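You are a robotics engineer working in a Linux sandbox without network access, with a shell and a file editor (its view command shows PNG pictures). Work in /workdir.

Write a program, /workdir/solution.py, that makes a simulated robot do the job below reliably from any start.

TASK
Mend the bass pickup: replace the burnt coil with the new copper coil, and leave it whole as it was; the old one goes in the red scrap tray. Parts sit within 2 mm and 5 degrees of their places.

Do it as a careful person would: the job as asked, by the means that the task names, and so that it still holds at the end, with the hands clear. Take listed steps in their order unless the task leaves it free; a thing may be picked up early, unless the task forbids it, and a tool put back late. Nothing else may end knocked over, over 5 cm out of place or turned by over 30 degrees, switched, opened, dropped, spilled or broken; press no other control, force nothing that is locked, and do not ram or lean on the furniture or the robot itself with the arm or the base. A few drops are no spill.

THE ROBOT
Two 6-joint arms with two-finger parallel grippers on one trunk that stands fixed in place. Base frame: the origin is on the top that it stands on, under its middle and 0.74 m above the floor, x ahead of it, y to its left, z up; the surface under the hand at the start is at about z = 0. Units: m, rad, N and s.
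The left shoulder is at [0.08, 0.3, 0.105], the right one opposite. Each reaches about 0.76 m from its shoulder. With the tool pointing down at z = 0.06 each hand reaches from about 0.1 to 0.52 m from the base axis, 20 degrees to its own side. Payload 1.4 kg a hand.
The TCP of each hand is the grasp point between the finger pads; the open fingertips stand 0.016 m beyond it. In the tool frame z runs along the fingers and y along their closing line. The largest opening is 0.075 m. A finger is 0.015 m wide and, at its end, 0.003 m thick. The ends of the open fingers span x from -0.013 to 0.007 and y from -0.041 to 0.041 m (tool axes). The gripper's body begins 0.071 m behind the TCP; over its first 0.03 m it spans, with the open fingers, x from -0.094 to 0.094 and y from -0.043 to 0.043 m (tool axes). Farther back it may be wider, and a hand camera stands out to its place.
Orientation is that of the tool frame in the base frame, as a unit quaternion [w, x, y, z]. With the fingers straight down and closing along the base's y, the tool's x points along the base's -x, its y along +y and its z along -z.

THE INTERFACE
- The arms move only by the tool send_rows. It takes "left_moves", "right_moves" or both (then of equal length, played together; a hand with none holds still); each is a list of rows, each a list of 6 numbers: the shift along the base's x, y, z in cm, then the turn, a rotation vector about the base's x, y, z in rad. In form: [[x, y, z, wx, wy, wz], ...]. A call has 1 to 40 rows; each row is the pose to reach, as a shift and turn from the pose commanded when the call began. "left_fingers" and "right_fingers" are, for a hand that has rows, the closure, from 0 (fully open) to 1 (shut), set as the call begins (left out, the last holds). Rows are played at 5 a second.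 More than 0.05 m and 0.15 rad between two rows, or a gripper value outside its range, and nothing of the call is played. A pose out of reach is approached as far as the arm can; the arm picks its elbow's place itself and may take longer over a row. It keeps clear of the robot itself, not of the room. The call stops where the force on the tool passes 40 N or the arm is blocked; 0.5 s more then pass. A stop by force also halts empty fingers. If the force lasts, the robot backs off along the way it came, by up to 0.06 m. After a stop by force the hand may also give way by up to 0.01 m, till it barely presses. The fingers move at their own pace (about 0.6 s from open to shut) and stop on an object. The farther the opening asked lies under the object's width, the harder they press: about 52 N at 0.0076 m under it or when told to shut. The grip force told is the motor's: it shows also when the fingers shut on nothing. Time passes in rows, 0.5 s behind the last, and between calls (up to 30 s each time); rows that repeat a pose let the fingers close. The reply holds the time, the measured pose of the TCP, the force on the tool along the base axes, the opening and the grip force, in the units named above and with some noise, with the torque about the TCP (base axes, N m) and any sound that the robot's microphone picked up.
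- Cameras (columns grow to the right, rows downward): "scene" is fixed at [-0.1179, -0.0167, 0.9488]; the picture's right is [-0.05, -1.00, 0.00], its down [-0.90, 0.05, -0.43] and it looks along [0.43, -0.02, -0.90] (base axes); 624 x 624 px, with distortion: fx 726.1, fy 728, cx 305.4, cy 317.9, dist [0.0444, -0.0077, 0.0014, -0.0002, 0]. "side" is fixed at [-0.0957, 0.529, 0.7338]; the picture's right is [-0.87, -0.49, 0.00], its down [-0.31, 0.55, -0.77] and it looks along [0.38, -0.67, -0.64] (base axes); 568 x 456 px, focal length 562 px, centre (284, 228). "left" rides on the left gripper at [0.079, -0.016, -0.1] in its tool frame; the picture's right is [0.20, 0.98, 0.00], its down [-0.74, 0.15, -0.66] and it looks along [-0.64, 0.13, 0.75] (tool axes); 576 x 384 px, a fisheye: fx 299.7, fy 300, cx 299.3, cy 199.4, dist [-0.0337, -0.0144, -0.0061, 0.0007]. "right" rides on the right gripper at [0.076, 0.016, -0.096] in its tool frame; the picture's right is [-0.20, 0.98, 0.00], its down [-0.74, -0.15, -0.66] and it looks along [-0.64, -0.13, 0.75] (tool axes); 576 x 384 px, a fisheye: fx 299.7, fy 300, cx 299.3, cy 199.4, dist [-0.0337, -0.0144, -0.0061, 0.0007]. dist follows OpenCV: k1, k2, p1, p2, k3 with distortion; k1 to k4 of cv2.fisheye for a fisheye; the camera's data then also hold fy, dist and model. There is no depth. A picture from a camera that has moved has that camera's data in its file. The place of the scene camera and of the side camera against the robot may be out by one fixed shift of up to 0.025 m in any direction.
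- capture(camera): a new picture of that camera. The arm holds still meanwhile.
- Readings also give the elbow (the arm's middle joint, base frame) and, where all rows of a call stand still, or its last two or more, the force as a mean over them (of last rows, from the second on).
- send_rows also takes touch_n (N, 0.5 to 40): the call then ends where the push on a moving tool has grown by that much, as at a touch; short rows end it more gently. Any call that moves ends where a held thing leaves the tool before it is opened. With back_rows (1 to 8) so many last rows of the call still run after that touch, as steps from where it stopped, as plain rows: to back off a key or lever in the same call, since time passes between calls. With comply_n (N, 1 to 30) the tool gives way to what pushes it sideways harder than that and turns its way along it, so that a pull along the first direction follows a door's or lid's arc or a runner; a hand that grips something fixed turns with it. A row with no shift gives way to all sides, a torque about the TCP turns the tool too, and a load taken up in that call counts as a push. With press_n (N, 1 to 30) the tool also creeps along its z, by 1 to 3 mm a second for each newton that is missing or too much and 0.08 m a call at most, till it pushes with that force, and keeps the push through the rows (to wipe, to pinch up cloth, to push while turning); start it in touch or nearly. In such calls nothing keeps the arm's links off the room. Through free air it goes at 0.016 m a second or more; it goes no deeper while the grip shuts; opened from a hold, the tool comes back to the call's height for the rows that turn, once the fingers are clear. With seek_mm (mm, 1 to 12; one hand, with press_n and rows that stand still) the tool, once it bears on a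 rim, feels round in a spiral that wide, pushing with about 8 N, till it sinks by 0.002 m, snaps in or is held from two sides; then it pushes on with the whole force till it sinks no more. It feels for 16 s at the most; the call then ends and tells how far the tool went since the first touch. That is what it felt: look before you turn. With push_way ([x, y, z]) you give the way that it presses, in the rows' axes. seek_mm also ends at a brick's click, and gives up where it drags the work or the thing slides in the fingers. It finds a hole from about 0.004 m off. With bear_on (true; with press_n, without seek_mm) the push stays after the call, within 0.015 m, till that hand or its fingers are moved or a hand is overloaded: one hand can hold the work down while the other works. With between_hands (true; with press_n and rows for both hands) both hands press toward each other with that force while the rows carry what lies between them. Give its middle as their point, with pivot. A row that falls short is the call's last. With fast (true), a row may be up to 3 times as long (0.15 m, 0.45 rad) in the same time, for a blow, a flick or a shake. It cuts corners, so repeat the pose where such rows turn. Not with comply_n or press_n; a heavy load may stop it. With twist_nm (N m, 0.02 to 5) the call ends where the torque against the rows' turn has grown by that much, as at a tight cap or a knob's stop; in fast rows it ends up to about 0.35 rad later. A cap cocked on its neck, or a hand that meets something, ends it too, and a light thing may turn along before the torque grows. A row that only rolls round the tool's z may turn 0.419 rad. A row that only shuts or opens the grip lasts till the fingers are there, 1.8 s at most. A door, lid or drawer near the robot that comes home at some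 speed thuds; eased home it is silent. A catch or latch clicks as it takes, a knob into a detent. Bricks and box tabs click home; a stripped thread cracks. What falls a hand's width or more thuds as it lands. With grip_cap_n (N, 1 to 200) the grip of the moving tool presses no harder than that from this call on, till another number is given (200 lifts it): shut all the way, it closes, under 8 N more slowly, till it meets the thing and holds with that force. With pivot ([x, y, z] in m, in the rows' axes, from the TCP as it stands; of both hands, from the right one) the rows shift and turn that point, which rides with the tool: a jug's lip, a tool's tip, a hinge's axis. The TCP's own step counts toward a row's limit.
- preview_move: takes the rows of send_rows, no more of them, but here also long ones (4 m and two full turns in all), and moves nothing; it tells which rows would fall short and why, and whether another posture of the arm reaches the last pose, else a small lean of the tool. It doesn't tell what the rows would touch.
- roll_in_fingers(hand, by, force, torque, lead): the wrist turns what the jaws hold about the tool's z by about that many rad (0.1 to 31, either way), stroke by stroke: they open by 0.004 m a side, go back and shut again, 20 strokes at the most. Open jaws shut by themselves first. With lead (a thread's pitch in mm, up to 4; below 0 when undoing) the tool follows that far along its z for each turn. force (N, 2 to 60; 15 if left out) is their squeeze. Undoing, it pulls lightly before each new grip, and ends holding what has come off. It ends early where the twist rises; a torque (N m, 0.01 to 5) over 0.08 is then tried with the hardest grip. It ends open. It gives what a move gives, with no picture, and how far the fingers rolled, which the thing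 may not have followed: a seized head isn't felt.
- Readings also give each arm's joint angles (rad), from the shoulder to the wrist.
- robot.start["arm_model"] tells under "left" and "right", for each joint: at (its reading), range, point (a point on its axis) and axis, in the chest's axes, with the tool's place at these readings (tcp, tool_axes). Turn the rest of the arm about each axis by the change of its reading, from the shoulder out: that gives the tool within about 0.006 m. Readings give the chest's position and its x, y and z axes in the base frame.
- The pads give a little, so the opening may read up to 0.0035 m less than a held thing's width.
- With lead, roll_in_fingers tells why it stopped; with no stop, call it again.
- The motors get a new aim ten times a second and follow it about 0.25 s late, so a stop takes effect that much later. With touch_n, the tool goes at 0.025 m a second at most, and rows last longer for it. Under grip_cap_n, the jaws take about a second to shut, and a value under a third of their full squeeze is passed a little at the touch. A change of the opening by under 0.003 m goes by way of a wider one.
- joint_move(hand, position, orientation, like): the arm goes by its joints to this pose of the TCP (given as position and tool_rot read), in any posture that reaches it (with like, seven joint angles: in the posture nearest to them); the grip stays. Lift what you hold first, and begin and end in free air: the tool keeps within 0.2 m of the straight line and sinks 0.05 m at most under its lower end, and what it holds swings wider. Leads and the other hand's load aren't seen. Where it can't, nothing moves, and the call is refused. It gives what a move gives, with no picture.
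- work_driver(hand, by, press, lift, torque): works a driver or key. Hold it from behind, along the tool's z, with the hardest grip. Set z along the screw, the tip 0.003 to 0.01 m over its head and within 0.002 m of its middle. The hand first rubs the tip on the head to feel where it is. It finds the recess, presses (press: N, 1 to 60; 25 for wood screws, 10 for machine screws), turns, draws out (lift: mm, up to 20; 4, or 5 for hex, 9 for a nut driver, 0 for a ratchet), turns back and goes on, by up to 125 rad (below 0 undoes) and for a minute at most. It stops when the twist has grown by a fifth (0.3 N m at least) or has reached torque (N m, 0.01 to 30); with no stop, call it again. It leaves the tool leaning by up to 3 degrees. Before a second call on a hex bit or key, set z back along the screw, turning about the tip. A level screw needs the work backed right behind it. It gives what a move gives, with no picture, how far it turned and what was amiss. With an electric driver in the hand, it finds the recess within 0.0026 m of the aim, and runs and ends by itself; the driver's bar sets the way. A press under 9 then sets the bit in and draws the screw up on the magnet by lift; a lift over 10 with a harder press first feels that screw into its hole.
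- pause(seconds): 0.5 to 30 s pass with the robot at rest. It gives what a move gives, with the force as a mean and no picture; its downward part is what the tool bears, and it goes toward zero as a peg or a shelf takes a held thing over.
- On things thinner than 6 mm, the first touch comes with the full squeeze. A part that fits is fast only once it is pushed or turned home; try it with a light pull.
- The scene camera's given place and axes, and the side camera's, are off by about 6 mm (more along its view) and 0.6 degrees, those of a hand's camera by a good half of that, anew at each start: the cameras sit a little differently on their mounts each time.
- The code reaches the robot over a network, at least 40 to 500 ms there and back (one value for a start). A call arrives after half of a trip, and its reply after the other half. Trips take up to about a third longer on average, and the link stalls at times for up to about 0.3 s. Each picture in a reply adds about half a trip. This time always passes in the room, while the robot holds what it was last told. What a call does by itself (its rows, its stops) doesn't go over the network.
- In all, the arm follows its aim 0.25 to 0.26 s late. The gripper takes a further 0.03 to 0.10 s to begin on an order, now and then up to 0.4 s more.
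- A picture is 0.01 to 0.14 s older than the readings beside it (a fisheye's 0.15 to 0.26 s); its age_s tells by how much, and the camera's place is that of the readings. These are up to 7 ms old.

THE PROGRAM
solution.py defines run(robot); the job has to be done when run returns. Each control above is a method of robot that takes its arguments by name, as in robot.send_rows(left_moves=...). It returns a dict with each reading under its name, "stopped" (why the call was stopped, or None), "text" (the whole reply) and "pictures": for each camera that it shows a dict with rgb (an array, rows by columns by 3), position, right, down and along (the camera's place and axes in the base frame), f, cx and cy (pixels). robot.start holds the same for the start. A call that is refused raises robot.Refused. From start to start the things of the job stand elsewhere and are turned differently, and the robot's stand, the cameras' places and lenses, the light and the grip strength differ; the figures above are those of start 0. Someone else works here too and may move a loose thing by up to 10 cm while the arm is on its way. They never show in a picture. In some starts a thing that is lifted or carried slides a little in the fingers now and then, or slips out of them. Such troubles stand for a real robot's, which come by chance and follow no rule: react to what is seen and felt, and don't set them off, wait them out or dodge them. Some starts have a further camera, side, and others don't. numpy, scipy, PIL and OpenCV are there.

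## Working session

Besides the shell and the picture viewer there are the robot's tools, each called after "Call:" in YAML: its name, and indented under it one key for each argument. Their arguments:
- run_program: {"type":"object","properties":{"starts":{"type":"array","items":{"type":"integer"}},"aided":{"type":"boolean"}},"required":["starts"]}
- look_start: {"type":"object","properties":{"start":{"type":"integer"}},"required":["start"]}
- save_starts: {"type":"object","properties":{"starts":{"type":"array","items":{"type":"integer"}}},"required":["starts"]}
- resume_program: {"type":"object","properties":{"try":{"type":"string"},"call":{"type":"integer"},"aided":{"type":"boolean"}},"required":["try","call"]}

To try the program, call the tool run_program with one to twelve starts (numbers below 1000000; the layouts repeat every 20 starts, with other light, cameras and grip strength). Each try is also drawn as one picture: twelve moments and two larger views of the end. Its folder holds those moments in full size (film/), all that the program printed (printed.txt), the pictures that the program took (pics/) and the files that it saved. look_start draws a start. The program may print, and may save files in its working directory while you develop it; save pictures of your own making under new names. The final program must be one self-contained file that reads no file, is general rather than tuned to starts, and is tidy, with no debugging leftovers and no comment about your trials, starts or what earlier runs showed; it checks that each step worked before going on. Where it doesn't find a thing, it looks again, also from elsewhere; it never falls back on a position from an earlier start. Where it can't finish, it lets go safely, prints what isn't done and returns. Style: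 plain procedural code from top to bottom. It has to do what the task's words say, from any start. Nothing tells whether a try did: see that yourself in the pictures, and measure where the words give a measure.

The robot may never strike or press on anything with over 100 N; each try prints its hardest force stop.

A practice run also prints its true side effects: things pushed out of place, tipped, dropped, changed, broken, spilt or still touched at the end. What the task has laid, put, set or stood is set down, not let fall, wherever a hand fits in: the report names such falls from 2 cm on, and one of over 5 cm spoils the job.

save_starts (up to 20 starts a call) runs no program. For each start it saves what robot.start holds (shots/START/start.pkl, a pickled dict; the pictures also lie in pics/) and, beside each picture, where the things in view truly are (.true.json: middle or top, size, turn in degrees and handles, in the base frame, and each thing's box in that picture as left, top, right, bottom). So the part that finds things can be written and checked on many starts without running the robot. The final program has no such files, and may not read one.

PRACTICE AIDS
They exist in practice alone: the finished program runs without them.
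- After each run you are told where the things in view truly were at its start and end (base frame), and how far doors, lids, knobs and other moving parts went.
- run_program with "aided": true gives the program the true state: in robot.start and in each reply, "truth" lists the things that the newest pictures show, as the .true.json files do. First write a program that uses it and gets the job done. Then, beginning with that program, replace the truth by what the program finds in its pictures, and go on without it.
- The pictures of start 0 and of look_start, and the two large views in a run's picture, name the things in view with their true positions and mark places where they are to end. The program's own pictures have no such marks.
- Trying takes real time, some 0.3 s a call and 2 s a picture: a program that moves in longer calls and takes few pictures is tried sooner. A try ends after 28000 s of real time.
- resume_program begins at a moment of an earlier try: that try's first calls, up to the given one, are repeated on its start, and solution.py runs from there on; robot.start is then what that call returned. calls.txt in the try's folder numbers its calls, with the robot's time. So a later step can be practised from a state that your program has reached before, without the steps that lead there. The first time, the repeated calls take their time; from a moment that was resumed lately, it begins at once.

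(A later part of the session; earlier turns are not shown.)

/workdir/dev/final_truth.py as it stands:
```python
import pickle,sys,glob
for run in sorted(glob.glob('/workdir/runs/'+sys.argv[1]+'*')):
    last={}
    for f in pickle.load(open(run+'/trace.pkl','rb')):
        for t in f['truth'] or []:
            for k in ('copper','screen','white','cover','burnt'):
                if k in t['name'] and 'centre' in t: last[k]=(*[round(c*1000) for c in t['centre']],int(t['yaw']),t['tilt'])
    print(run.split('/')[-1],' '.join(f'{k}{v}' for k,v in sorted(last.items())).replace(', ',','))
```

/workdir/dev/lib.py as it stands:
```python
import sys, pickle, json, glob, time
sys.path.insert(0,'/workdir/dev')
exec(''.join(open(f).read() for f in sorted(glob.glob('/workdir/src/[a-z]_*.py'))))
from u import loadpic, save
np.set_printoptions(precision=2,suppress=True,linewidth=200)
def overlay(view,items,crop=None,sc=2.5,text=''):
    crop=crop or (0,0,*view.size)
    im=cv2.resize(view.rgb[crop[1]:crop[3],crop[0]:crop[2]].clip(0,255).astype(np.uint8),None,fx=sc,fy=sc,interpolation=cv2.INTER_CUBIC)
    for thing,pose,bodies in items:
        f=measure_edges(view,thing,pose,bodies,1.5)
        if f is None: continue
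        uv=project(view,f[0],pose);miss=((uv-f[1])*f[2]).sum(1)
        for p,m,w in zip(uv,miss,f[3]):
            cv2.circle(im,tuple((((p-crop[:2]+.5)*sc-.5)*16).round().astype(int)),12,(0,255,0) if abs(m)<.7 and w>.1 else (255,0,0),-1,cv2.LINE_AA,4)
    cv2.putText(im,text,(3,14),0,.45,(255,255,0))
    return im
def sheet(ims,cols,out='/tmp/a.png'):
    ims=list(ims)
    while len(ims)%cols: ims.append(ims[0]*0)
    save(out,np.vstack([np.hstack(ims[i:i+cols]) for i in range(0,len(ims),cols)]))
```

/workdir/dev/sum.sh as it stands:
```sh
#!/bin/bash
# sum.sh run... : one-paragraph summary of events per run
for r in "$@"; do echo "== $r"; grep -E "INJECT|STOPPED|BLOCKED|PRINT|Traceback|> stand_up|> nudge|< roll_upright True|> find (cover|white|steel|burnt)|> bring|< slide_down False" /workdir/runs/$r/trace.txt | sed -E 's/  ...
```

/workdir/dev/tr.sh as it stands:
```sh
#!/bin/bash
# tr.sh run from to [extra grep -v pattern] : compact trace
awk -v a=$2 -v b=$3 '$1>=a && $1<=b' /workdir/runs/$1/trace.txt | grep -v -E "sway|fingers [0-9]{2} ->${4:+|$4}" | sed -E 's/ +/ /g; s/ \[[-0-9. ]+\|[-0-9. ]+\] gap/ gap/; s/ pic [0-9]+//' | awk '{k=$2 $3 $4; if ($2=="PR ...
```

```bash
cd /workdir && python3 dev/final_truth.py 026; dev/sum.sh $(ls runs | grep ^026); cp -r src /tmp/src_026
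```

```text
026_start56 burnt(333,-327,10,180,0) copper(319,-165,30,-90,0) cover(319,-165,39,-90,0) screen(319,-165,40,-90,0) white(319,-165,44,-90,0)
026_start57 burnt(281,-275,10,-180,0) copper(269,-115,31,-90,0) cover(269,-115,40,-90,0) screen(269,-115,40,-90,0) white(269,-115,44,-90,0)
026_start59 burnt(329,-274,10,180,0) copper(319,-115,30,-90,0) cover(319,-115,39,-90,0) screen(319,-115,40,-90,0) white(319,-115,44,-90,0)
026_start68 burnt(331,-377,10,180,0) copper(319,-215,30,-90,0) cover(319,-215,39,-90,0) screen(319,-215,40,-90,0) white(319,-215,44,-90,0)
026_start69 burnt(282,-277,10,180,0) copper(269,-115,30,-90,0) cover(269,-115,39,-90,0) screen(269,-115,40,-90,0) white(269,-115,44,-90,0)
026_start70 burnt(282,-276,10,180,0) copper(269,-115,31,-90,0) cover(269,-115,39,-90,0) screen(269,-115,40,-90,0) white(269,-115,44,-90,0)
026_start73 burnt(283,-276,10,180,0) copper(269,-115,31,-90,0) cover(269,-115,39,-90,0) screen(269,-115,40,-90,0) white(269,-115,44,-90,0)
026_start75 burnt(283,-278,10,180,0) copper(269,-115,30,-90,0) cover(269,-115,39,-90,0) screen(269,-115,40,-90,0) white(269,-115,44,-90,0)
026_start76 burnt(332,-327,10,179,0) copper(319,-165,31,-90,0) cover(319,-165,39,-90,0) screen(319,-165,40,-90,0) white(319,-165,44,-90,0)
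026_start77 burnt(283,-276,10,180,0) copper(269,-115,31,-90,0) cover(269,-115,39,-90,0) screen(269,-115,40,-90,0) white(269,-115,44,-90,0)
026_start78 burnt(281,-275,10,179,0) copper(269,-115,30,-90,0) cover(269,-115,39,-90,0) screen(269,-115,40,-90,0) white(269,-115,44,-90,0)
026_start79 burnt(329,-276,10,180,0) copper(319,-115,31,-90,0) cover(319,-115,40,-90,0) screen(319,-115,40,-90,0) white(319,-115,44,-90,0)
== 026_start56
23 cover park | 39 white park | 54 screen park | 69 burnt scrap | 86 copper fit | 115 screen fit | 144 white fit | 175 cover fit | 204 burnt scrap | 207 PRINT The pickup is mended and the b | 
== 026_start57
23 cover park | 40 white park | 55 screen park | 72 burnt scrap | 89 copper fit | 122 screen fit | 152 white fit | 172 cover fit | 202 burnt scrap | 205 PRINT The pickup is mended and the b | 
== 026_start59
25 cover park | 40 white park | 55 screen park | 70 burnt scrap | 87 copper fit | 124 screen fit | 150 white fit | 172 cover fit | 209 burnt scrap | 212 PRINT The pickup is mended and the b | 
== 026_start68
23 cover park | 38 white park | 53 screen park | 68 burnt scrap | 85 copper fit | 116 < slide_down False | (x2) 149 screen fit | 170 < slide_down False | 183 white fit | 214 cover fit | 237 burnt scrap | 240 PRINT The pickup is mended and the b | 
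== 026_start69
24 cover park | 39 white park | 54 screen park | 71 burnt scrap | 88 copper fit | 113 screen fit | 139 white fit | 167 cover fit | 189 burnt scrap | 192 PRINT The pickup is mended and the b | 
== 026_start70
23 cover park | 39 white park | 54 screen park | 71 burnt scrap | 88 copper fit | 109 screen fit | 142 white fit | 179 cover fit | 212 burnt scrap | 215 PRINT The pickup is mended and the b | 
== 026_start73
21 cover park | 36 white park | 53 screen park | 70 burnt scrap | 87 copper fit | 123 screen fit | 160 white fit | 187 cover fit | 215 burnt scrap | 218 PRINT The pickup is mended and the b | 
== 026_start75
23 cover park | 38 white park | 53 screen park | 70 burnt scrap | 87 copper fit | 122 screen fit | 159 white fit | 183 cover fit | 206 burnt scrap | 209 PRINT The pickup is mended and the b | 
== 026_start76
21 cover park | 38 white park | 53 screen park | 68 burnt scrap | 85 copper fit | 116 screen fit | 146 white fit | 175 cover fit | 209 burnt scrap | 212 PRINT The pickup is mended and the b | 
== 026_start77
23 cover park | 38 white park | 53 screen park | 68 burnt scrap | 86 copper fit | 104 < slide_down False | 122 screen fit | 131 > stand_up screen [ 432.4 -114.91 -0 | 156 > find screen | 186 white fit | 219 cover fit | 250 burnt scrap | 253 PRINT The pickup is mended and the b | 
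== 026_start78
23 cover park | 39 white park | 55 screen park | 72 burnt scrap | 89 copper fit | 118 < slide_down False | 141 screen fit | 173 white fit | 207 cover fit | 238 burnt scrap | 241 PRINT The pickup is mended and the b | 
== 026_start79
21 cover park | 36 white park | 51 screen park | 67 burnt scrap | 84 copper fit | 121 STOPPED the held thing left the tool | 121 PRINT The copper is not in the finge | 123 screen fit | 151 white fit | 179 cover fit | 210 burnt scrap | 213 PRINT The pickup is mended and the b | 
```

View /workdir/runs/026_start79/film.png

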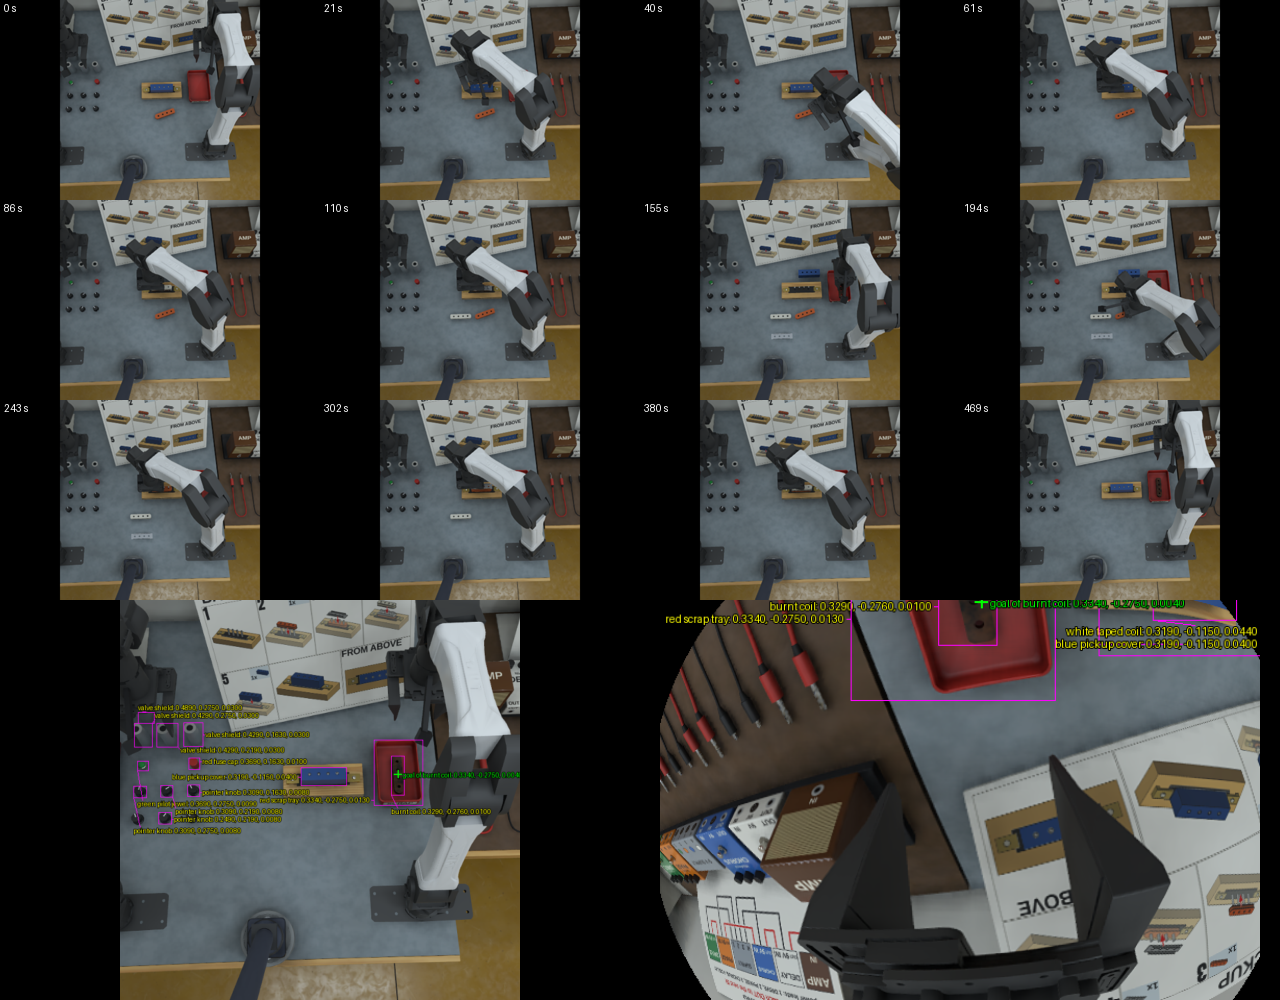

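```bash
cd /workdir && W=170 dev/tr.sh 026_start77 118 168
```

```text
118 see holder (272.6 -121.2 -0.1 h-90.6 t0.2) 93/99 
118 see copper coil (272.7 -122.1 26.0 h-91.1 t0.8) rel[0.78 0.11 26.11 | 0.1 -0.9 -0.5] grip[2.12 -0.03 -17.42 | 0.1 -0.7 -0.4] true [269, -115, 31] -90.0 1
118 see copper coil (272.6 -122.4 26.4 h-91.1 t1.1) rel[1.12 0.06 26.56 | 0.2 -1.3 -0.5] grip[2.46 -0.09 -16.97 | 0.1 -1.1 -0.4] true [269, -115, 31] -90.0 1
121 move (272.7 -119.8 69.3 h-90.6 t0.1) gap 41.1 t 229
121 > locate copper coil
122 see holder (272.2 -121.5 0.4 h-90.6 t0.2) 97/100 
122 see copper coil (271.8 -121.4 25.3 h-90.3 t0.5) 87/73/100 rel[-0.16 -0.35 24.92 | -0.1 0.4 0.3] true [269, -115, 31] -90.0 0
122 > bring steel screen fit is_fitted
122 > take steel screen
124 move (432.3 -139.9 95.0 h-90.3 t0.0) gap 41.1 t 234
125 see steel screen (434.4 -116.4 -1.8 h-90.8 t0.4) 75/100 true [429, -109, 4] -90.0 0
125 see white coil (374.4 -119.9 -1.0 h-91.0 t0.4) 67/49/100 true [369, -112, 7] -90.0 0
125 > choose_grip steel screen
126 < choose_grip (array([[ -0.01, 1. , -0.01, 434
127 move (434.4 -116.4 41.2 h-90.8 t0.0) gap 41.1 t 237
128 see steel screen None 0/48 true [399, -55, 4] -91.0 0
128 see steel screen None 22/99 8/100 7/100 true [399, -55, 4] -91.0 0
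128 > locate steel screen
129 see steel screen None 0/47 true [399, -55, 4] -91.0 0
129 see steel screen* None 2/44 true [399, -55, 4] -91.0 0
130 move (434.0 -141.4 95.0 h-90.8 t0.0) gap 41.1 t 240
131 see steel screen None 3/39 true [399, -55, 4] -91.0 0
131 see steel screen* None 0/28 true [399, -55, 4] -91.0 0
131 see steel screen None 24/99 20/97 10/100 true [399, -55, 4] -91.0 0
131 see steel screen* (466.7 -8.0 -0.6 h92.2 t0.1) 67/100 63/89 69/77 true [399, -55, 4] -91.0 0
131 see steel screen None true [399, -55, 4] -91.0 0
131 see steel screen* (461.7 -149.8 6.7 h94.8 t22.0) 85/100 85/100 84/100 true [399, -55, 4] -91.0 0
131 > stand_up steel screen [ 432.4 -114.91 -0.1 ]
131 > top_direction steel screen [ 432.4 -114.91 -0.1 ]
131 < top_direction [ 29.29 -34.84 6.84]
131 > take steel screen
133 move (463.8 -174.7 95.0 h-85.2 t0.0) gap 27.5 t 248
134 see steel screen* None 46/22 true [399, -55, 4] -91.0 0
134 see steel screen* (538.3 -174.3 -0.1 h26.1 t0.0) 60/100 58/100 46/100 true [399, -55, 4] -91.0 0
134 see white coil (375.3 -121.1 -1.4 h-91.2 t0.3) 72/54/100 true [369, -112, 7] -90.0 0
134 > choose_grip steel screen
139 < choose_grip (array([[ -0.9 , 0.44, -0. , 538
140 move (532.7 -177.0 59.3 h-153.9 t12.0) gap 27.2 t 253
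141 see steel screen* None 11/51 true [399, -55, 4] -91.0 0
141 see steel screen* (583.4 -219.9 0.0 h174.9 t0.0) 64/100 57/100 48/100 true [399, -55, 4] -91.0 0
142 move (558.5 -217.6 95.0 h174.9 t0.0) gap 26.9 t 259
143 see steel screen* None 26/52 
143 see steel screen* None 46/51 38/45 27/57 
143 > choose_grip steel screen
146 < choose_grip (array([[ -1. , -0.09, -0. , 583
147 move (573.0 -218.9 60.5 h174.9 t20.0) gap 27.2 t 263
148 see steel screen* None 28/62 
148 see steel screen* None 41/68 38/73 38/69 
148 > locate steel screen
149 see steel screen None 12/52 
149 see steel screen* None 31/63 
150 move (558.5 -217.6 95.0 h174.9 t0.0) gap 26.9 t 269
151 see steel screen None 10/45 
151 see steel screen* None 20/59 
151 see steel screen None 15/75 15/68 19/53 
151 see steel screen* None 40/73 38/74 38/68 
151 see steel screen None 17/74 17/73 16/76 
151 see steel screen* (624.6 -222.7 0.8 h170.2 t22.3) 49/81 45/80 43/80 
152 move (565.7 -237.5 95.0 h-135.1 t0.0) gap 27.5 t 279
153 see steel screen None 7/7 true [399, -55, 4] -91.0 0
153 see steel screen* None 6/2 true [399, -55, 4] -91.0 0
153 see steel screen None 16/47 22/23 15/31 true [399, -55, 4] -91.0 0
153 see steel screen* None 48/46 25/51 42/30 true [399, -55, 4] -91.0 0
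153 see steel screen None 24/21 25/20 29/17 true [399, -55, 4] -91.0 0
153 see steel screen* (629.0 -308.6 1.4 h86.1 t40.4) 99/68 99/67 25/31 true [399, -55, 4] -91.0 0
155 move (569.1 -199.3 95.0 h124.9 t0.0) gap 27.5 t 293
156 see steel screen None 10/23 true [399, -55, 4] -91.0 0
156 see steel screen* None 13/48 true [399, -55, 4] -91.0 0
156 see steel screen None 10/90 8/99 8/98 true [399, -55, 4] -91.0 0
156 see steel screen* (520.8 -190.7 -0.9 h89.1 t0.1) 70/85 66/86 51/82 true [399, -55, 4] -91.0 0
156 see steel screen None 15/99 12/99 11/99 true [399, -55, 4] -91.0 0
156 see steel screen* (518.6 -220.3 -8.5 h88.6 t7.2) 85/84 84/84 84/84 true [399, -55, 4] -91.0 0
156 > find steel screen
157 see steel screen (393.9 -58.4 17.5 h87.8 t0.3) 71/100 57/78 43/97 true [399, -55, 4] -91.0 0
159 move (393.0 -83.4 115.0 h-92.2 t0.0) gap 27.5 t 309
160 see steel screen (404.3 -60.5 -0.2 h88.4 t0.2) 81/100 42/90 43/84 true [399, -55, 4] -91.0 0
160 < find True
160 > take steel screen
162 move (403.6 -85.5 95.0 h-91.6 t0.0) gap 41.5 t 313
163 see steel screen (405.0 -61.9 -0.5 h88.0 t0.3) 73/100 true [399, -55, 4] -91.0 0
163 see white coil (374.9 -119.3 -0.5 h-90.9 t0.4) 72/61/100 true [369, -112, 7] -90.0 0
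163 > choose_grip steel screen
164 < choose_grip (array([[ -0.03, 1. , -0. , 405.04]
165 move (405.0 -61.9 42.5 h-92.0 t0.0) gap 41.5 t 316
166 see steel screen (403.3 -60.2 0.0 h88.6 t0.8) 84/100 true [399, -55, 4] -91.0 0
167 move (403.2 -60.2 29.0 h-91.4 t0.0) gap 41.5 t 317
```

```bash
cd /workdir && W=170 dev/tr.sh 026_start79 108 124; W=170 dev/tr.sh 026_start68 100 149 | grep -v "see holder"
```

```text
109 < slide_down True
110 see holder (346.8 -111.2 -0.1 h-89.8 t0.1) 96/99 
110 see copper coil (346.6 -110.7 23.6 h-89.6 t0.9) rel[-0.52 -0.22 23.63 | -0.1 0.9 0.2] grip[0.67 -0.18 -19.37 | -0.1 0.8 0.2] true [319, -115, 31] -90.0 0
110 see copper coil (346.6 -110.7 23.5 h-89.6 t1.0) rel[-0.60 -0.19 23.52 | -0.1 0.9 0.2] grip[0.60 -0.16 -19.48 | -0.1 0.9 0.2] true [319, -115, 31] -90.0 0
113 move (346.7 -110.2 68.7 h-89.7 t0.1) gap 41.1 t 248
113 > locate copper coil
114 see holder (346.4 -111.2 -0.1 h-89.8 t0.0) 97/100 
114 see copper coil (347.0 -111.5 26.3 h90.2 t0.7) 64/66/100 rel[0.34 0.63 26.36 | 0.0 0.7 0.0] true [319, -115, 31] -90.0 0
114 > take copper coil
116 move (346.4 -111.2 79.9 h-89.8 t0.0) gap 41.1 t 252
117 see holder (346.8 -112.6 0.1 h-89.8 t0.2) 98/100 
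117 see copper coil (347.2 -112.8 25.9 h-90.9 t0.9) 64/54/100 rel[0.23 0.46 25.79 | 0.0 1.1 -1.1] true [319, -115, 31] -90.0 0
118 move (346.8 -112.5 58.1 h-89.8 t0.0) gap 41.1 t 254
119 move (346.8 -112.5 44.4 h-89.8 t0.0) gap 41.1 t 256
120 fingers 0 -> 20.1
121 STOPPED stopped in row 7 (right hand): the held thing left the tool; the commanded pose is now the measured one
121 move (346.8 -112.5 77.0 h-89.8 t0.0) gap 0.0 t 262
121 PRINT The copper coil is not in the fingers.
122 > locate copper coil
123 see holder (346.6 -111.7 0.0 h-89.7 t0.1) 97/100 
123 see copper coil (347.0 -111.5 25.5 h-90.6 t0.7) 61/49/100 rel[-0.17 0.43 25.50 | -0.1 0.7 -0.9] true [319, -115, 31] -90.0 0
123 > bring steel screen fit is_fitted
123 > take steel screen
100 fingers 0 -> 20.1
101 move (436.9 -321.1 57.0 h94.8 t0.0) gap 20.1 t 184
102 see copper coil (434.7 -320.8 33.9 h95.5 t1.3) grip[-0.26 0.04 -18.80 | -0.1 1.0 0.5] true [444, -314, 40] 96.0 1
102 > fit view
104 move (311.6 -220.2 75.4 h-91.5 t1.1) gap 20.1 t 195
104 > line_up 55.0
105 see copper coil (310.9 -220.6 54.9 h-91.0 t0.6) rel[1.63 -0.11 55.19 | -0.7 -0.1 -0.3] grip[-0.58 0.09 -19.16 | -0.0 1.1 0.5] true [319, -218, 62] -91.0 1
109 see copper coil (310.3 -219.3 54.3 h-90.9 t0.1) rel[-0.94 -0.60 53.96 | -0.2 -0.0 0.0] grip[-0.77 0.14 -19.37 | -0.1 1.2 0.5] true [318, -216, 61] -90.0 1
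112 see copper coil (311.0 -219.9 55.4 h-90.9 t0.1) rel[-0.28 -0.07 55.11 | 0.0 0.1 0.2] grip[-0.81 0.14 -19.42 | -0.1 1.3 0.5] true [319, -216, 63] -90.0 1
112 < line_up True
112 > slide_down copper coil
116 < slide_down False
117 move (310.9 -220.5 76.7 h-91.6 t1.3) gap 20.1 t 237
118 move (310.9 -220.5 76.7 h-91.6 t1.3) gap 20.1 t 239
118 > line_up 55.0
119 see copper coil (312.1 -221.9 57.8 h-91.2 t0.7) rel[1.65 0.57 58.28 | 0.3 0.7 -0.2] grip[-1.00 0.16 -19.41 | -0.1 1.8 0.4] true [319, -218, 66] -90.0 0
123 see copper coil (311.2 -219.9 54.0 h-91.0 t0.3) rel[0.59 0.60 54.03 | -0.0 -0.3 -0.1] grip[-1.03 0.16 -19.44 | -0.1 1.8 0.4] true [319, -217, 62] -90.0 1
123 < line_up True
123 > slide_down copper coil
127 < slide_down False
128 move (310.4 -219.7 76.5 h-91.3 t1.8) gap 20.1 t 274
129 move (310.4 -219.7 76.5 h-91.3 t1.8) gap 20.1 t 276
129 > line_up 55.0
130 see copper coil (310.1 -218.8 57.1 h-90.8 t0.9) rel[-0.45 -1.41 57.34 | 0.1 1.0 0.0] grip[-0.95 0.12 -18.93 | -0.1 2.7 0.2] true [318, -216, 65] -90.0 0
134 see copper coil (311.9 -218.9 54.9 h-90.8 t0.1) rel[-0.20 0.88 54.85 | 0.0 -0.1 0.0] grip[-0.87 0.10 -18.82 | -0.1 2.6 0.2] true [320, -216, 62] -90.0 1
138 see copper coil (309.8 -219.7 55.2 h-90.9 t0.2) rel[0.66 -1.07 55.02 | 0.0 -0.1 -0.1] grip[-0.69 0.07 -18.65 | -0.1 2.6 0.2] true [318, -217, 62] -90.0 1
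141 see copper coil (310.7 -219.3 54.9 h-90.8 t0.1) rel[-0.14 0.02 54.75 | -0.1 -0.0 0.1] grip[-0.78 0.09 -18.73 | -0.1 2.6 0.2] true [319, -216, 62] -90.0 1
141 < line_up True
141 > slide_down copper coil
144 < slide_down True
145 see copper coil (311.4 -220.4 25.4 h-91.1 t0.9) rel[0.33 0.65 25.26 | 0.4 -0.8 -0.2] grip[0.69 0.04 -16.89 | 0.0 1.7 -0.1] true [319, -215, 31] -90.0 0
145 see copper coil (311.4 -220.6 25.7 h-91.1 t1.0) rel[0.51 0.61 25.53 | 0.4 -1.0 -0.2] grip[0.88 0.00 -16.64 | 0.0 1.6 -0.1] true [319, -215, 31] -90.0 0
148 move (311.2 -218.4 68.2 h-91.0 t2.5) gap 40.9 t 324
148 > locate copper coil
149 see copper coil (310.7 -219.9 25.8 h-90.6 t0.5) 83/65/100 rel[-0.23 0.05 25.23 | -0.1 0.5 0.3] true [319, -215, 31] -90.0 0
149 > bring steel screen fit is_fitted
149 > take steel screen
```

```bash
cd /workdir && cat dev/show.py | head -60; cat src/c_vision.py
```

```text
# show.py run out cols scale crop(x0,y0,x1,y1) pic[:thing] ...   overlays the logged fits (refit=1 refits with current models)
import sys,os
exec(open('/workdir/dev/lib.py').read())
def load(run):
    return pickle.load(open(f'{run}/trace.pkl','rb'))
def picpath(run,n):
    caps=[int(l.split()[0]) for l in open(run+'/calls.txt') if 'capture' in l]
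    return sorted(p for p in glob.glob(run+'/pics/*.png') if '/000_' not in p)[caps.index(n)]
def viewof(run,f):
    c=loadpic(picpath(run,f['pic'][0]));v=new_view(c,f['place']);v.hidden=f['hidden'];return v
TH={t.name:t for t in PARTS+[HOLDER,TRAY]}
if __name__=='__main__':
    run=glob.glob(f'/workdir/runs/{sys.argv[1]}')[0];F=load(run);ims=[];crop=tuple(map(int,sys.argv[4].split(',')))
    for a in sys.argv[5:]:
        n,_,th=a.partition(':');fs={f['thing']:f for f in F if f['pic'][0]==int(n) and th in f['thing']}
        if not fs: fs={None:[f for f in F if f['pic'][0]==int(n)][0]}
        v=viewof(run,list(fs.values())[0])
        for k,f in fs.items():
            if k and hasattr(TH[k],'attitudes'): set_attitude(TH[k],TH[k].attitudes[int(f.get('toppled',0))])
        items=[] if os.environ.get('RAW') else [(TH[k],f['pose'] if f['pose'] is not None else f['guesses'][0],f['bodies']) for k,f in fs.items() if k and (f['pose'] is not None or f['guesses'])]
        ims.append(overlay(v,items,crop,float(sys.argv[3]),a))
    sheet(ims,int(sys.argv[2]))
# ---------------------------------------------------------------- pictures

def given_place(picture):
    axes = np.column_stack([picture["right"], picture["down"], picture["along"]])
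    return frame(np.array(picture["position"]) * 1000, Rotation.from_matrix(axes).as_rotvec())


def new_view(picture, place):
    """A picture made ready for measuring; place is the camera's pose."""
    rgb = cv2.GaussianBlur(picture["rgb"].astype(np.float32), (3, 3), 0.45)
    height, width = rgb.shape[:2]
    view = SimpleNamespace(rgb=rgb, place=place, size=np.array([width, height]),
                           focal=np.array([picture["f"], picture.get("fy", picture["f"])]),
                           centre=np.array([picture["cx"], picture["cy"]]),
                           fisheye=picture.get("model") == "fisheye",
                           dist=np.r_[picture.get("dist", []), np.zeros(5)], hidden=[])
    rows = slice(0, height // 2) if view.fisheye else slice(height // 4, 3 * height // 4)
    pixels = rgb[rows, width // 6:5 * width // 6].reshape(-1, 3)[::5] + 4
    grey = pixels[(np.abs(np.log(pixels[:, 0] / pixels[:, 2])) < 0.35) & (pixels[:, 1] > 55)]
    view.table = np.median(grey if len(grey) > 50 else pixels, axis=0)
    return view


def project(view, points, pose=np.eye(4)):
    """Pixels of points given in the frame of pose."""
    P = apply(inv(view.place) @ pose, points)
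    k = view.dist
    if view.fisheye:
        r = np.hypot(P[..., :1], P[..., 1:2]) + 1e-9
        t = np.minimum(np.arctan2(r, P[..., 2:]), 1.45)
        flat = P[..., :2] / r * t * (1 + k[0] * t**2 + k[1] * t**4 + k[2] * t**6 + k[3] * t**8)
    else:
        flat = np.clip(P[..., :2] / np.maximum(P[..., 2:], 1), -1.5, 1.5)
        x, y = flat[..., :1], flat[..., 1:]
        r2 = x * x + y * y
        flat = flat * (1 + k[0] * r2 + k[1] * r2**2 + k[4] * r2**3) + np.concatenate(
            [2 * k[2] * x * y + k[3] * (r2 + 2 * x * x), k[2] * (r2 + 2 * y * y) + 2 * k[3] * x * y], -1)
    return flat * view.focal + view.centre


def clear_at(view, pixels, bodies=()):
    """Which pixels lie in the picture and behind none of the convex bodies."""
    mask = np.zeros(view.size[::-1], np.uint8)
    for body in view.hidden + list(bodies):
        hull = cv2.convexHull(project(view, body).astype(np.float32)).round().astype(np.int32)
        cv2.fillConvexPoly(mask, hull, 1)
        cv2.polylines(mask, [hull], True, 1, 4)
    cell = np.clip(pixels.round().astype(int), 0, view.size - 1)
    inside = ((pixels > 3) & (pixels < view.size - 4)).all(-1)
    if view.fisheye:
        inside &= norm(pixels - view.centre, axis=-1) < 0.9 * view.focal[0]
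    return inside & (mask[cell[..., 1], cell[..., 0]] == 0)


def colours_at(view, pixels):
    pixels = pixels.astype(np.float32)
    return cv2.remap(view.rgb, pixels[..., 0], pixels[..., 1], cv2.INTER_LINEAR, borderMode=cv2.BORDER_REPLICATE)


def ramp(value, zero, one):
    return np.clip((value - zero) / (one - zero), 0, 1)


def likeness(view, colours, thing):
    """From 0 to 1, how much colours look like the thing (the bare table for None)."""
    relative = np.log((np.maximum(colours, 0) + 4) / view.table)
    light = relative[..., 1]
    red, blue = relative[..., 0] - light, relative[..., 2] - light
    if thing is HOLDER:
        return ramp(red - blue, 0.3, 0.5) * ramp(red, 0.55, 0.42) * ramp(light, -0.7, -0.4)
    if thing is TRAY:
        return ramp(red, 0.5, 0.75) * ramp(blue, -0.38, -0.25)
    if thing is COPPER:
        return ramp(red, 0.42, 0.56) * ramp(blue, -0.22, -0.36)
    if thing is COVER:
        return ramp(blue - red, 0.1, 0.3)
    if thing is BURNT:
        return ramp(light, -0.45, -0.75) * ramp(red - blue, 0.08, 0.25) * ramp(red, 0.8, 0.6)
    if thing is WHITE:
        return ramp(light + 4 * (red - blue), 0.15, 0.45) * ramp(red - blue, 0.45, 0.33) * ramp(light, -0.8, -0.5)
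    if thing is SCREEN:
        return ramp(red - blue, -0.03, 0.04) * ramp(red - blue, 0.4, 0.25) * ramp(light, -1.2, -0.9) * ramp(light, 0.65, 0.42)
    return ramp(np.hypot(red, blue), 0.16, 0.09) * ramp(np.abs(light + 0.08), 0.5, 0.33)


def seen_points(view, outline, pose):
    """Outline points as seen from the camera: the foot of a wall that faces it is its silhouette."""
    eye = (inv(pose) @ view.place)[:3, 3]
    points = outline[:, :3].copy()
    facing = ((eye - points) * outline[:, 3:6]).sum(1) > 0
    points[:, 2] -= outline[:, 6] * outline[:, 7] * facing
    return points, facing


def edge_offsets(view, pixels, normals, steps, reach, hue=0):
    """Distance along each normal to the nearest strong edge, and its strength; hue stresses a change of tint."""
    along = np.arange(-reach - 1, reach + 1.1, 0.5)
    tangents = normals[:, ::-1] * [-1, 1]
    at = (pixels[:, None, None] + along[:, None, None] * normals[:, None, None]
          + np.array([-0.7, 0.7])[:, None] * tangents[:, None, None])
    profile = np.stack([map_coordinates(view.rgb[..., c], [at[..., 1], at[..., 0]], order=3, prefilter=False)
                        for c in range(3)], -1).mean(2)
    fall = (profile[:, :-2] - profile[:, 2:]) * 100 / view.table[1]
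    contrast = np.hypot(norm(fall, axis=2), hue * (fall[..., 0] - fall[..., 2]))
    strength = np.where(steps.any(1)[:, None], (fall * steps[:, None]).sum(2), contrast)
    before, here, after = strength[:, :-2], strength[:, 1:-1], strength[:, 2:]
    along = along[2:-2]
    merit = np.where((here >= before) & (here > after) & (here > 0), here, 0) ** 0.7 * np.exp(-(along / reach) ** 2)
    best = np.arange(len(pixels)), merit.argmax(1)
    bend = np.minimum(before[best] - 2 * here[best] + after[best], -1e-6)
    fine = np.clip(0.25 * (before[best] - after[best]) / bend, -0.25, 0.25)
    return along[best[1]] + fine, np.where(merit[best] > 0, here[best], 0)


def measure_edges(view, thing, pose, bodies, reach):
    """Visible outline points of a thing, the pixels of their edges, the normals and the weights."""
    outline = thing.outline
    points, facing = seen_points(view, outline, pose)
    pixels = project(view, points, pose)
    way = project(view, points + 0.1 * np.cross([0, 0, 1], outline[:, 3:6]), pose) - pixels
    normals = way[:, ::-1] * [-1, 1] / (norm(way, axis=1)[:, None] + 1e-12)
    outward = project(view, points + 0.1 * outline[:, 3:6], pose) - pixels
    normals *= np.sign((normals * outward).sum(1))[:, None]
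    wall = ((project(view, points - outline[:, 6:7] * [0, 0, 1], pose) - pixels) * normals).sum(1)
    sliver = facing & (outline[:, 7] == 0) & (wall > 0.6) & (wall < 3)
    use = clear_at(view, pixels, bodies) & ~sliver
    if use.sum() < 12:
        return None
    offsets, strength = edge_offsets(view, pixels[use], normals[use], outline[use, 8:], reach, 3 if thing is SCREEN else 0)
    return points[use], pixels[use] + offsets[:, None] * normals[use], normals[use], ramp(strength, 2, 12)


def fit_pose(view, thing, pose, expected, spread, bodies=(), reaches=(5, 3, 2, 1.5)):
    """Pose at which a thing's outline lies on the picture's edges, and the share of it that does.

    spread tells how far (6 shifts and turns) the pose may lie from the expected one.
    """
    nudges = np.diag([0.02] * 3 + [0.0004] * 3)
    for reach in reaches:
        found = measure_edges(view, thing, pose, bodies, reach)
        if found is None:
            return pose, 0.0
        points, pixels, normals, weights = found
        for _ in range(3):
            miss, *moved = [((project(view, points, pose @ frame(d[:3], d[3:])) - pixels) * normals).sum(1)
                            for d in [np.zeros(6), *nudges]]
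            slope = (np.array(moved) - miss).T / nudges.diagonal()
            weight = weights / (1 + (miss / (0.3 * reach)) ** 2) ** 2 / (0.45 * reach) ** 2
            change = -np.linalg.solve(slope.T @ (slope * weight[:, None]) + np.diag(1 / spread**2),
                                      slope.T @ (weight * miss) + offset_of(expected, pose) / spread**2)
            pose = pose @ frame(change[:3], change[3:])
    good = np.exp(-(miss / 0.8) ** 4) * ramp(weights, 0, 0.2)
    return pose, float(good.sum() / max(len(good), 0.4 * len(thing.outline)))


def plan_view(view, centre, half, z, cell, bodies=()):
    """The picture laid flat on the level plane at height z: colours, and where they are valid."""
    steps = np.arange(-half, half + 1) * cell
    x, y = np.meshgrid(centre[0] + steps, centre[1] + steps)
    pixels = project(view, np.stack([x, y, np.full_like(x, z)], -1))
    return colours_at(view, pixels), clear_at(view, pixels, bodies)


def stencil(view, thing, pose, half, cell):
    """What a thing looks like in a plan view: edge directions, and its colour against its surroundings."""
    eye, z = view.place[:3, 3], pose[2, 3] + thing.face
    points = apply(pose, seen_points(view, thing.outline, pose)[0])
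    flat = eye + (points - eye) * ((z - eye[2]) / (points[:, 2] - eye[2]))[:, None]
    cells = np.clip(((flat[:, :2] - pose[:2, 3]) / cell).round().astype(int) + half, 0, 2 * half)
    angles = 2 * (np.arctan2(thing.outline[:, 4], thing.outline[:, 3]) + heading_of(pose))
    marks = np.zeros((2 * half + 1, 2 * half + 1, 3), np.float32)
    np.add.at(marks, (cells[:, 1], cells[:, 0]), np.column_stack([np.cos(angles), np.sin(angles), 0 * angles]))
    marks /= len(cells)
    steps = np.arange(-half, half + 1) * cell
    x, y = np.abs(np.tensordot(pose[:2, :2].T, np.meshgrid(steps, steps), 1))
    beyond = np.maximum(x - thing.length / 2, y - thing.width / 2)
    inner, outer = beyond < -1.5, (beyond > 1.5) & (beyond < 8)
    if thing is HOLDER:
        inner &= (x > 58) | (y > 15)
    marks[..., 2] = inner / inner.sum() - 0.5 * outer / outer.sum()
    return marks


def search(view, thing, centre, radius, headings, z=0.0, bodies=(), count=6):
    """The likeliest level poses of a thing with its foot at height z, the best first."""
    cell = 1.0 if view.fisheye and radius < 60 else 1.6
    half, free = int((np.hypot(thing.length, thing.width) / 2 + 12) / cell), int(radius / cell) + 1
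    colours, valid = plan_view(view, centre, half + free, z + thing.face, cell, bodies)
    logs = cv2.GaussianBlur(np.log(colours + 25), (0, 0), 0.7)
    gx, gy = cv2.Sobel(logs, -1, 1, 0) / 8, cv2.Sobel(logs, -1, 0, 1) / 8
    cos2, sin2, power = (gx * gx - gy * gy).sum(2), (2 * gx * gy).sum(2), (gx * gx + gy * gy).sum(2)
    layers = np.dstack([cos2 / (power + 0.0015), sin2 / (power + 0.0015), likeness(view, colours, thing)])
    layers = cv2.GaussianBlur((layers * valid[..., None]).astype(np.float32), (0, 0), 0.7)
    scores = np.array([cv2.matchTemplate(layers, stencil(view, thing, level(*centre[:2], z, heading), half, cell),
                                         cv2.TM_CCORR) for heading in headings])
    best, which = scores.max(0), scores.argmax(0)
    poses = []
    for _ in range(count):
        row, column = np.unravel_index(best.argmax(), best.shape)
        if best[row, column] > 0.2:
            poses.append(level(centre[0] + (column - free) * cell, centre[1] + (row - free) * cell,
                               z, headings[which[row, column]]))
        cv2.circle(best, (int(column), int(row)), int(max(4, radius / 8) / cell), -1, -1)
    return poses


def colour_share(view, thing, pose, bodies=()):
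    """How much of the visible top of a thing has its colour."""
    y = 0.36 * thing.width if thing is HOLDER else 0.27 * thing.width
    points = [[(x, side * y, thing.face) for x in np.linspace(-0.44, 0.44, 19) * thing.length] for side in (1, -1)]
    pixels = project(view, points, pose)
    clear = clear_at(view, pixels, bodies)
    return float(likeness(view, colours_at(view, pixels), thing)[clear].mean()) if clear.sum() > 5 else 0.0


def shows_holes(view, pose, lines):
    """Whether a part's row of dark holes is seen along one of the lines (y, z) in the frame of pose."""
    along = np.arange(-38, 39.0)
    points = [[(x + shift, y, z) for x in along] for shift in range(-6, 7, 2) for y, z in lines]
    light = colours_at(view, project(view, points, pose)).sum(-1)
    return (np.corrcoef(np.abs(along[:, None] - HOLES).min(1) < 3, light)[0, 1:] < -0.55).any()


def fit_mount(view, gap, given):
    """The hand camera's true pose on the tool, from the fingers' silhouettes, and the share that fits."""
    points, ways = map(np.vstack, zip(finger_points(1, gap), finger_points(-1, gap)))
    view.place = given
    pixels = project(view, points)
    way = project(view, points + 0.1 * ways) - pixels
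    normals = way[:, ::-1] * [-1, 1] / norm(way, axis=1)[:, None]
    gy, gx = np.gradient(cv2.GaussianBlur(np.log(view.rgb.mean(2) + 10), (0, 0), 2))
    shifts = np.stack(np.meshgrid(*[np.arange(-15, 15.1, 1.2)] * 3), -1).reshape(-1, 3)
    u, v = np.clip(project(view, points[::2] - shifts[:, None]).round().astype(int), 0, view.size - 1).T
    rise = np.clip(gx[v, u] * normals[::2, :1] + gy[v, u] * normals[::2, 1:], -0.05, 0.08).mean(0)
    change = np.r_[shifts[rise.argmax()], 0, 0, 0]
    spread = np.array([5, 5, 5, 0.2 * DEG, 0.2 * DEG, 0.2 * DEG])

    def seen(change):
        view.place = frame(change[:3]) @ given @ frame(turn=change[3:])
        return project(view, points)

    for reach in (5, 3, 2):
        pixels = seen(change)
        offsets, strength = edge_offsets(view, pixels, normals, np.full(points.shape, -0.58), reach)
        pixels += offsets[:, None] * normals
        weights = ramp(strength, 2, 12)
        change = least_squares(lambda c: np.r_[((seen(c) - pixels) * normals).sum(1) * weights / 0.4, c / spread],
                               change, loss="soft_l1", x_scale=spread).x
    miss = ((seen(change) - pixels) * normals).sum(1)
    return view.place, float(np.mean((np.abs(miss) < 0.7) & (weights > 0.1)))
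```

```bash
cd /workdir && python3 dev/show.py 026_start77 2 1.1 0,0,576,384 128 131 134 141
```

```text
(no output)
```

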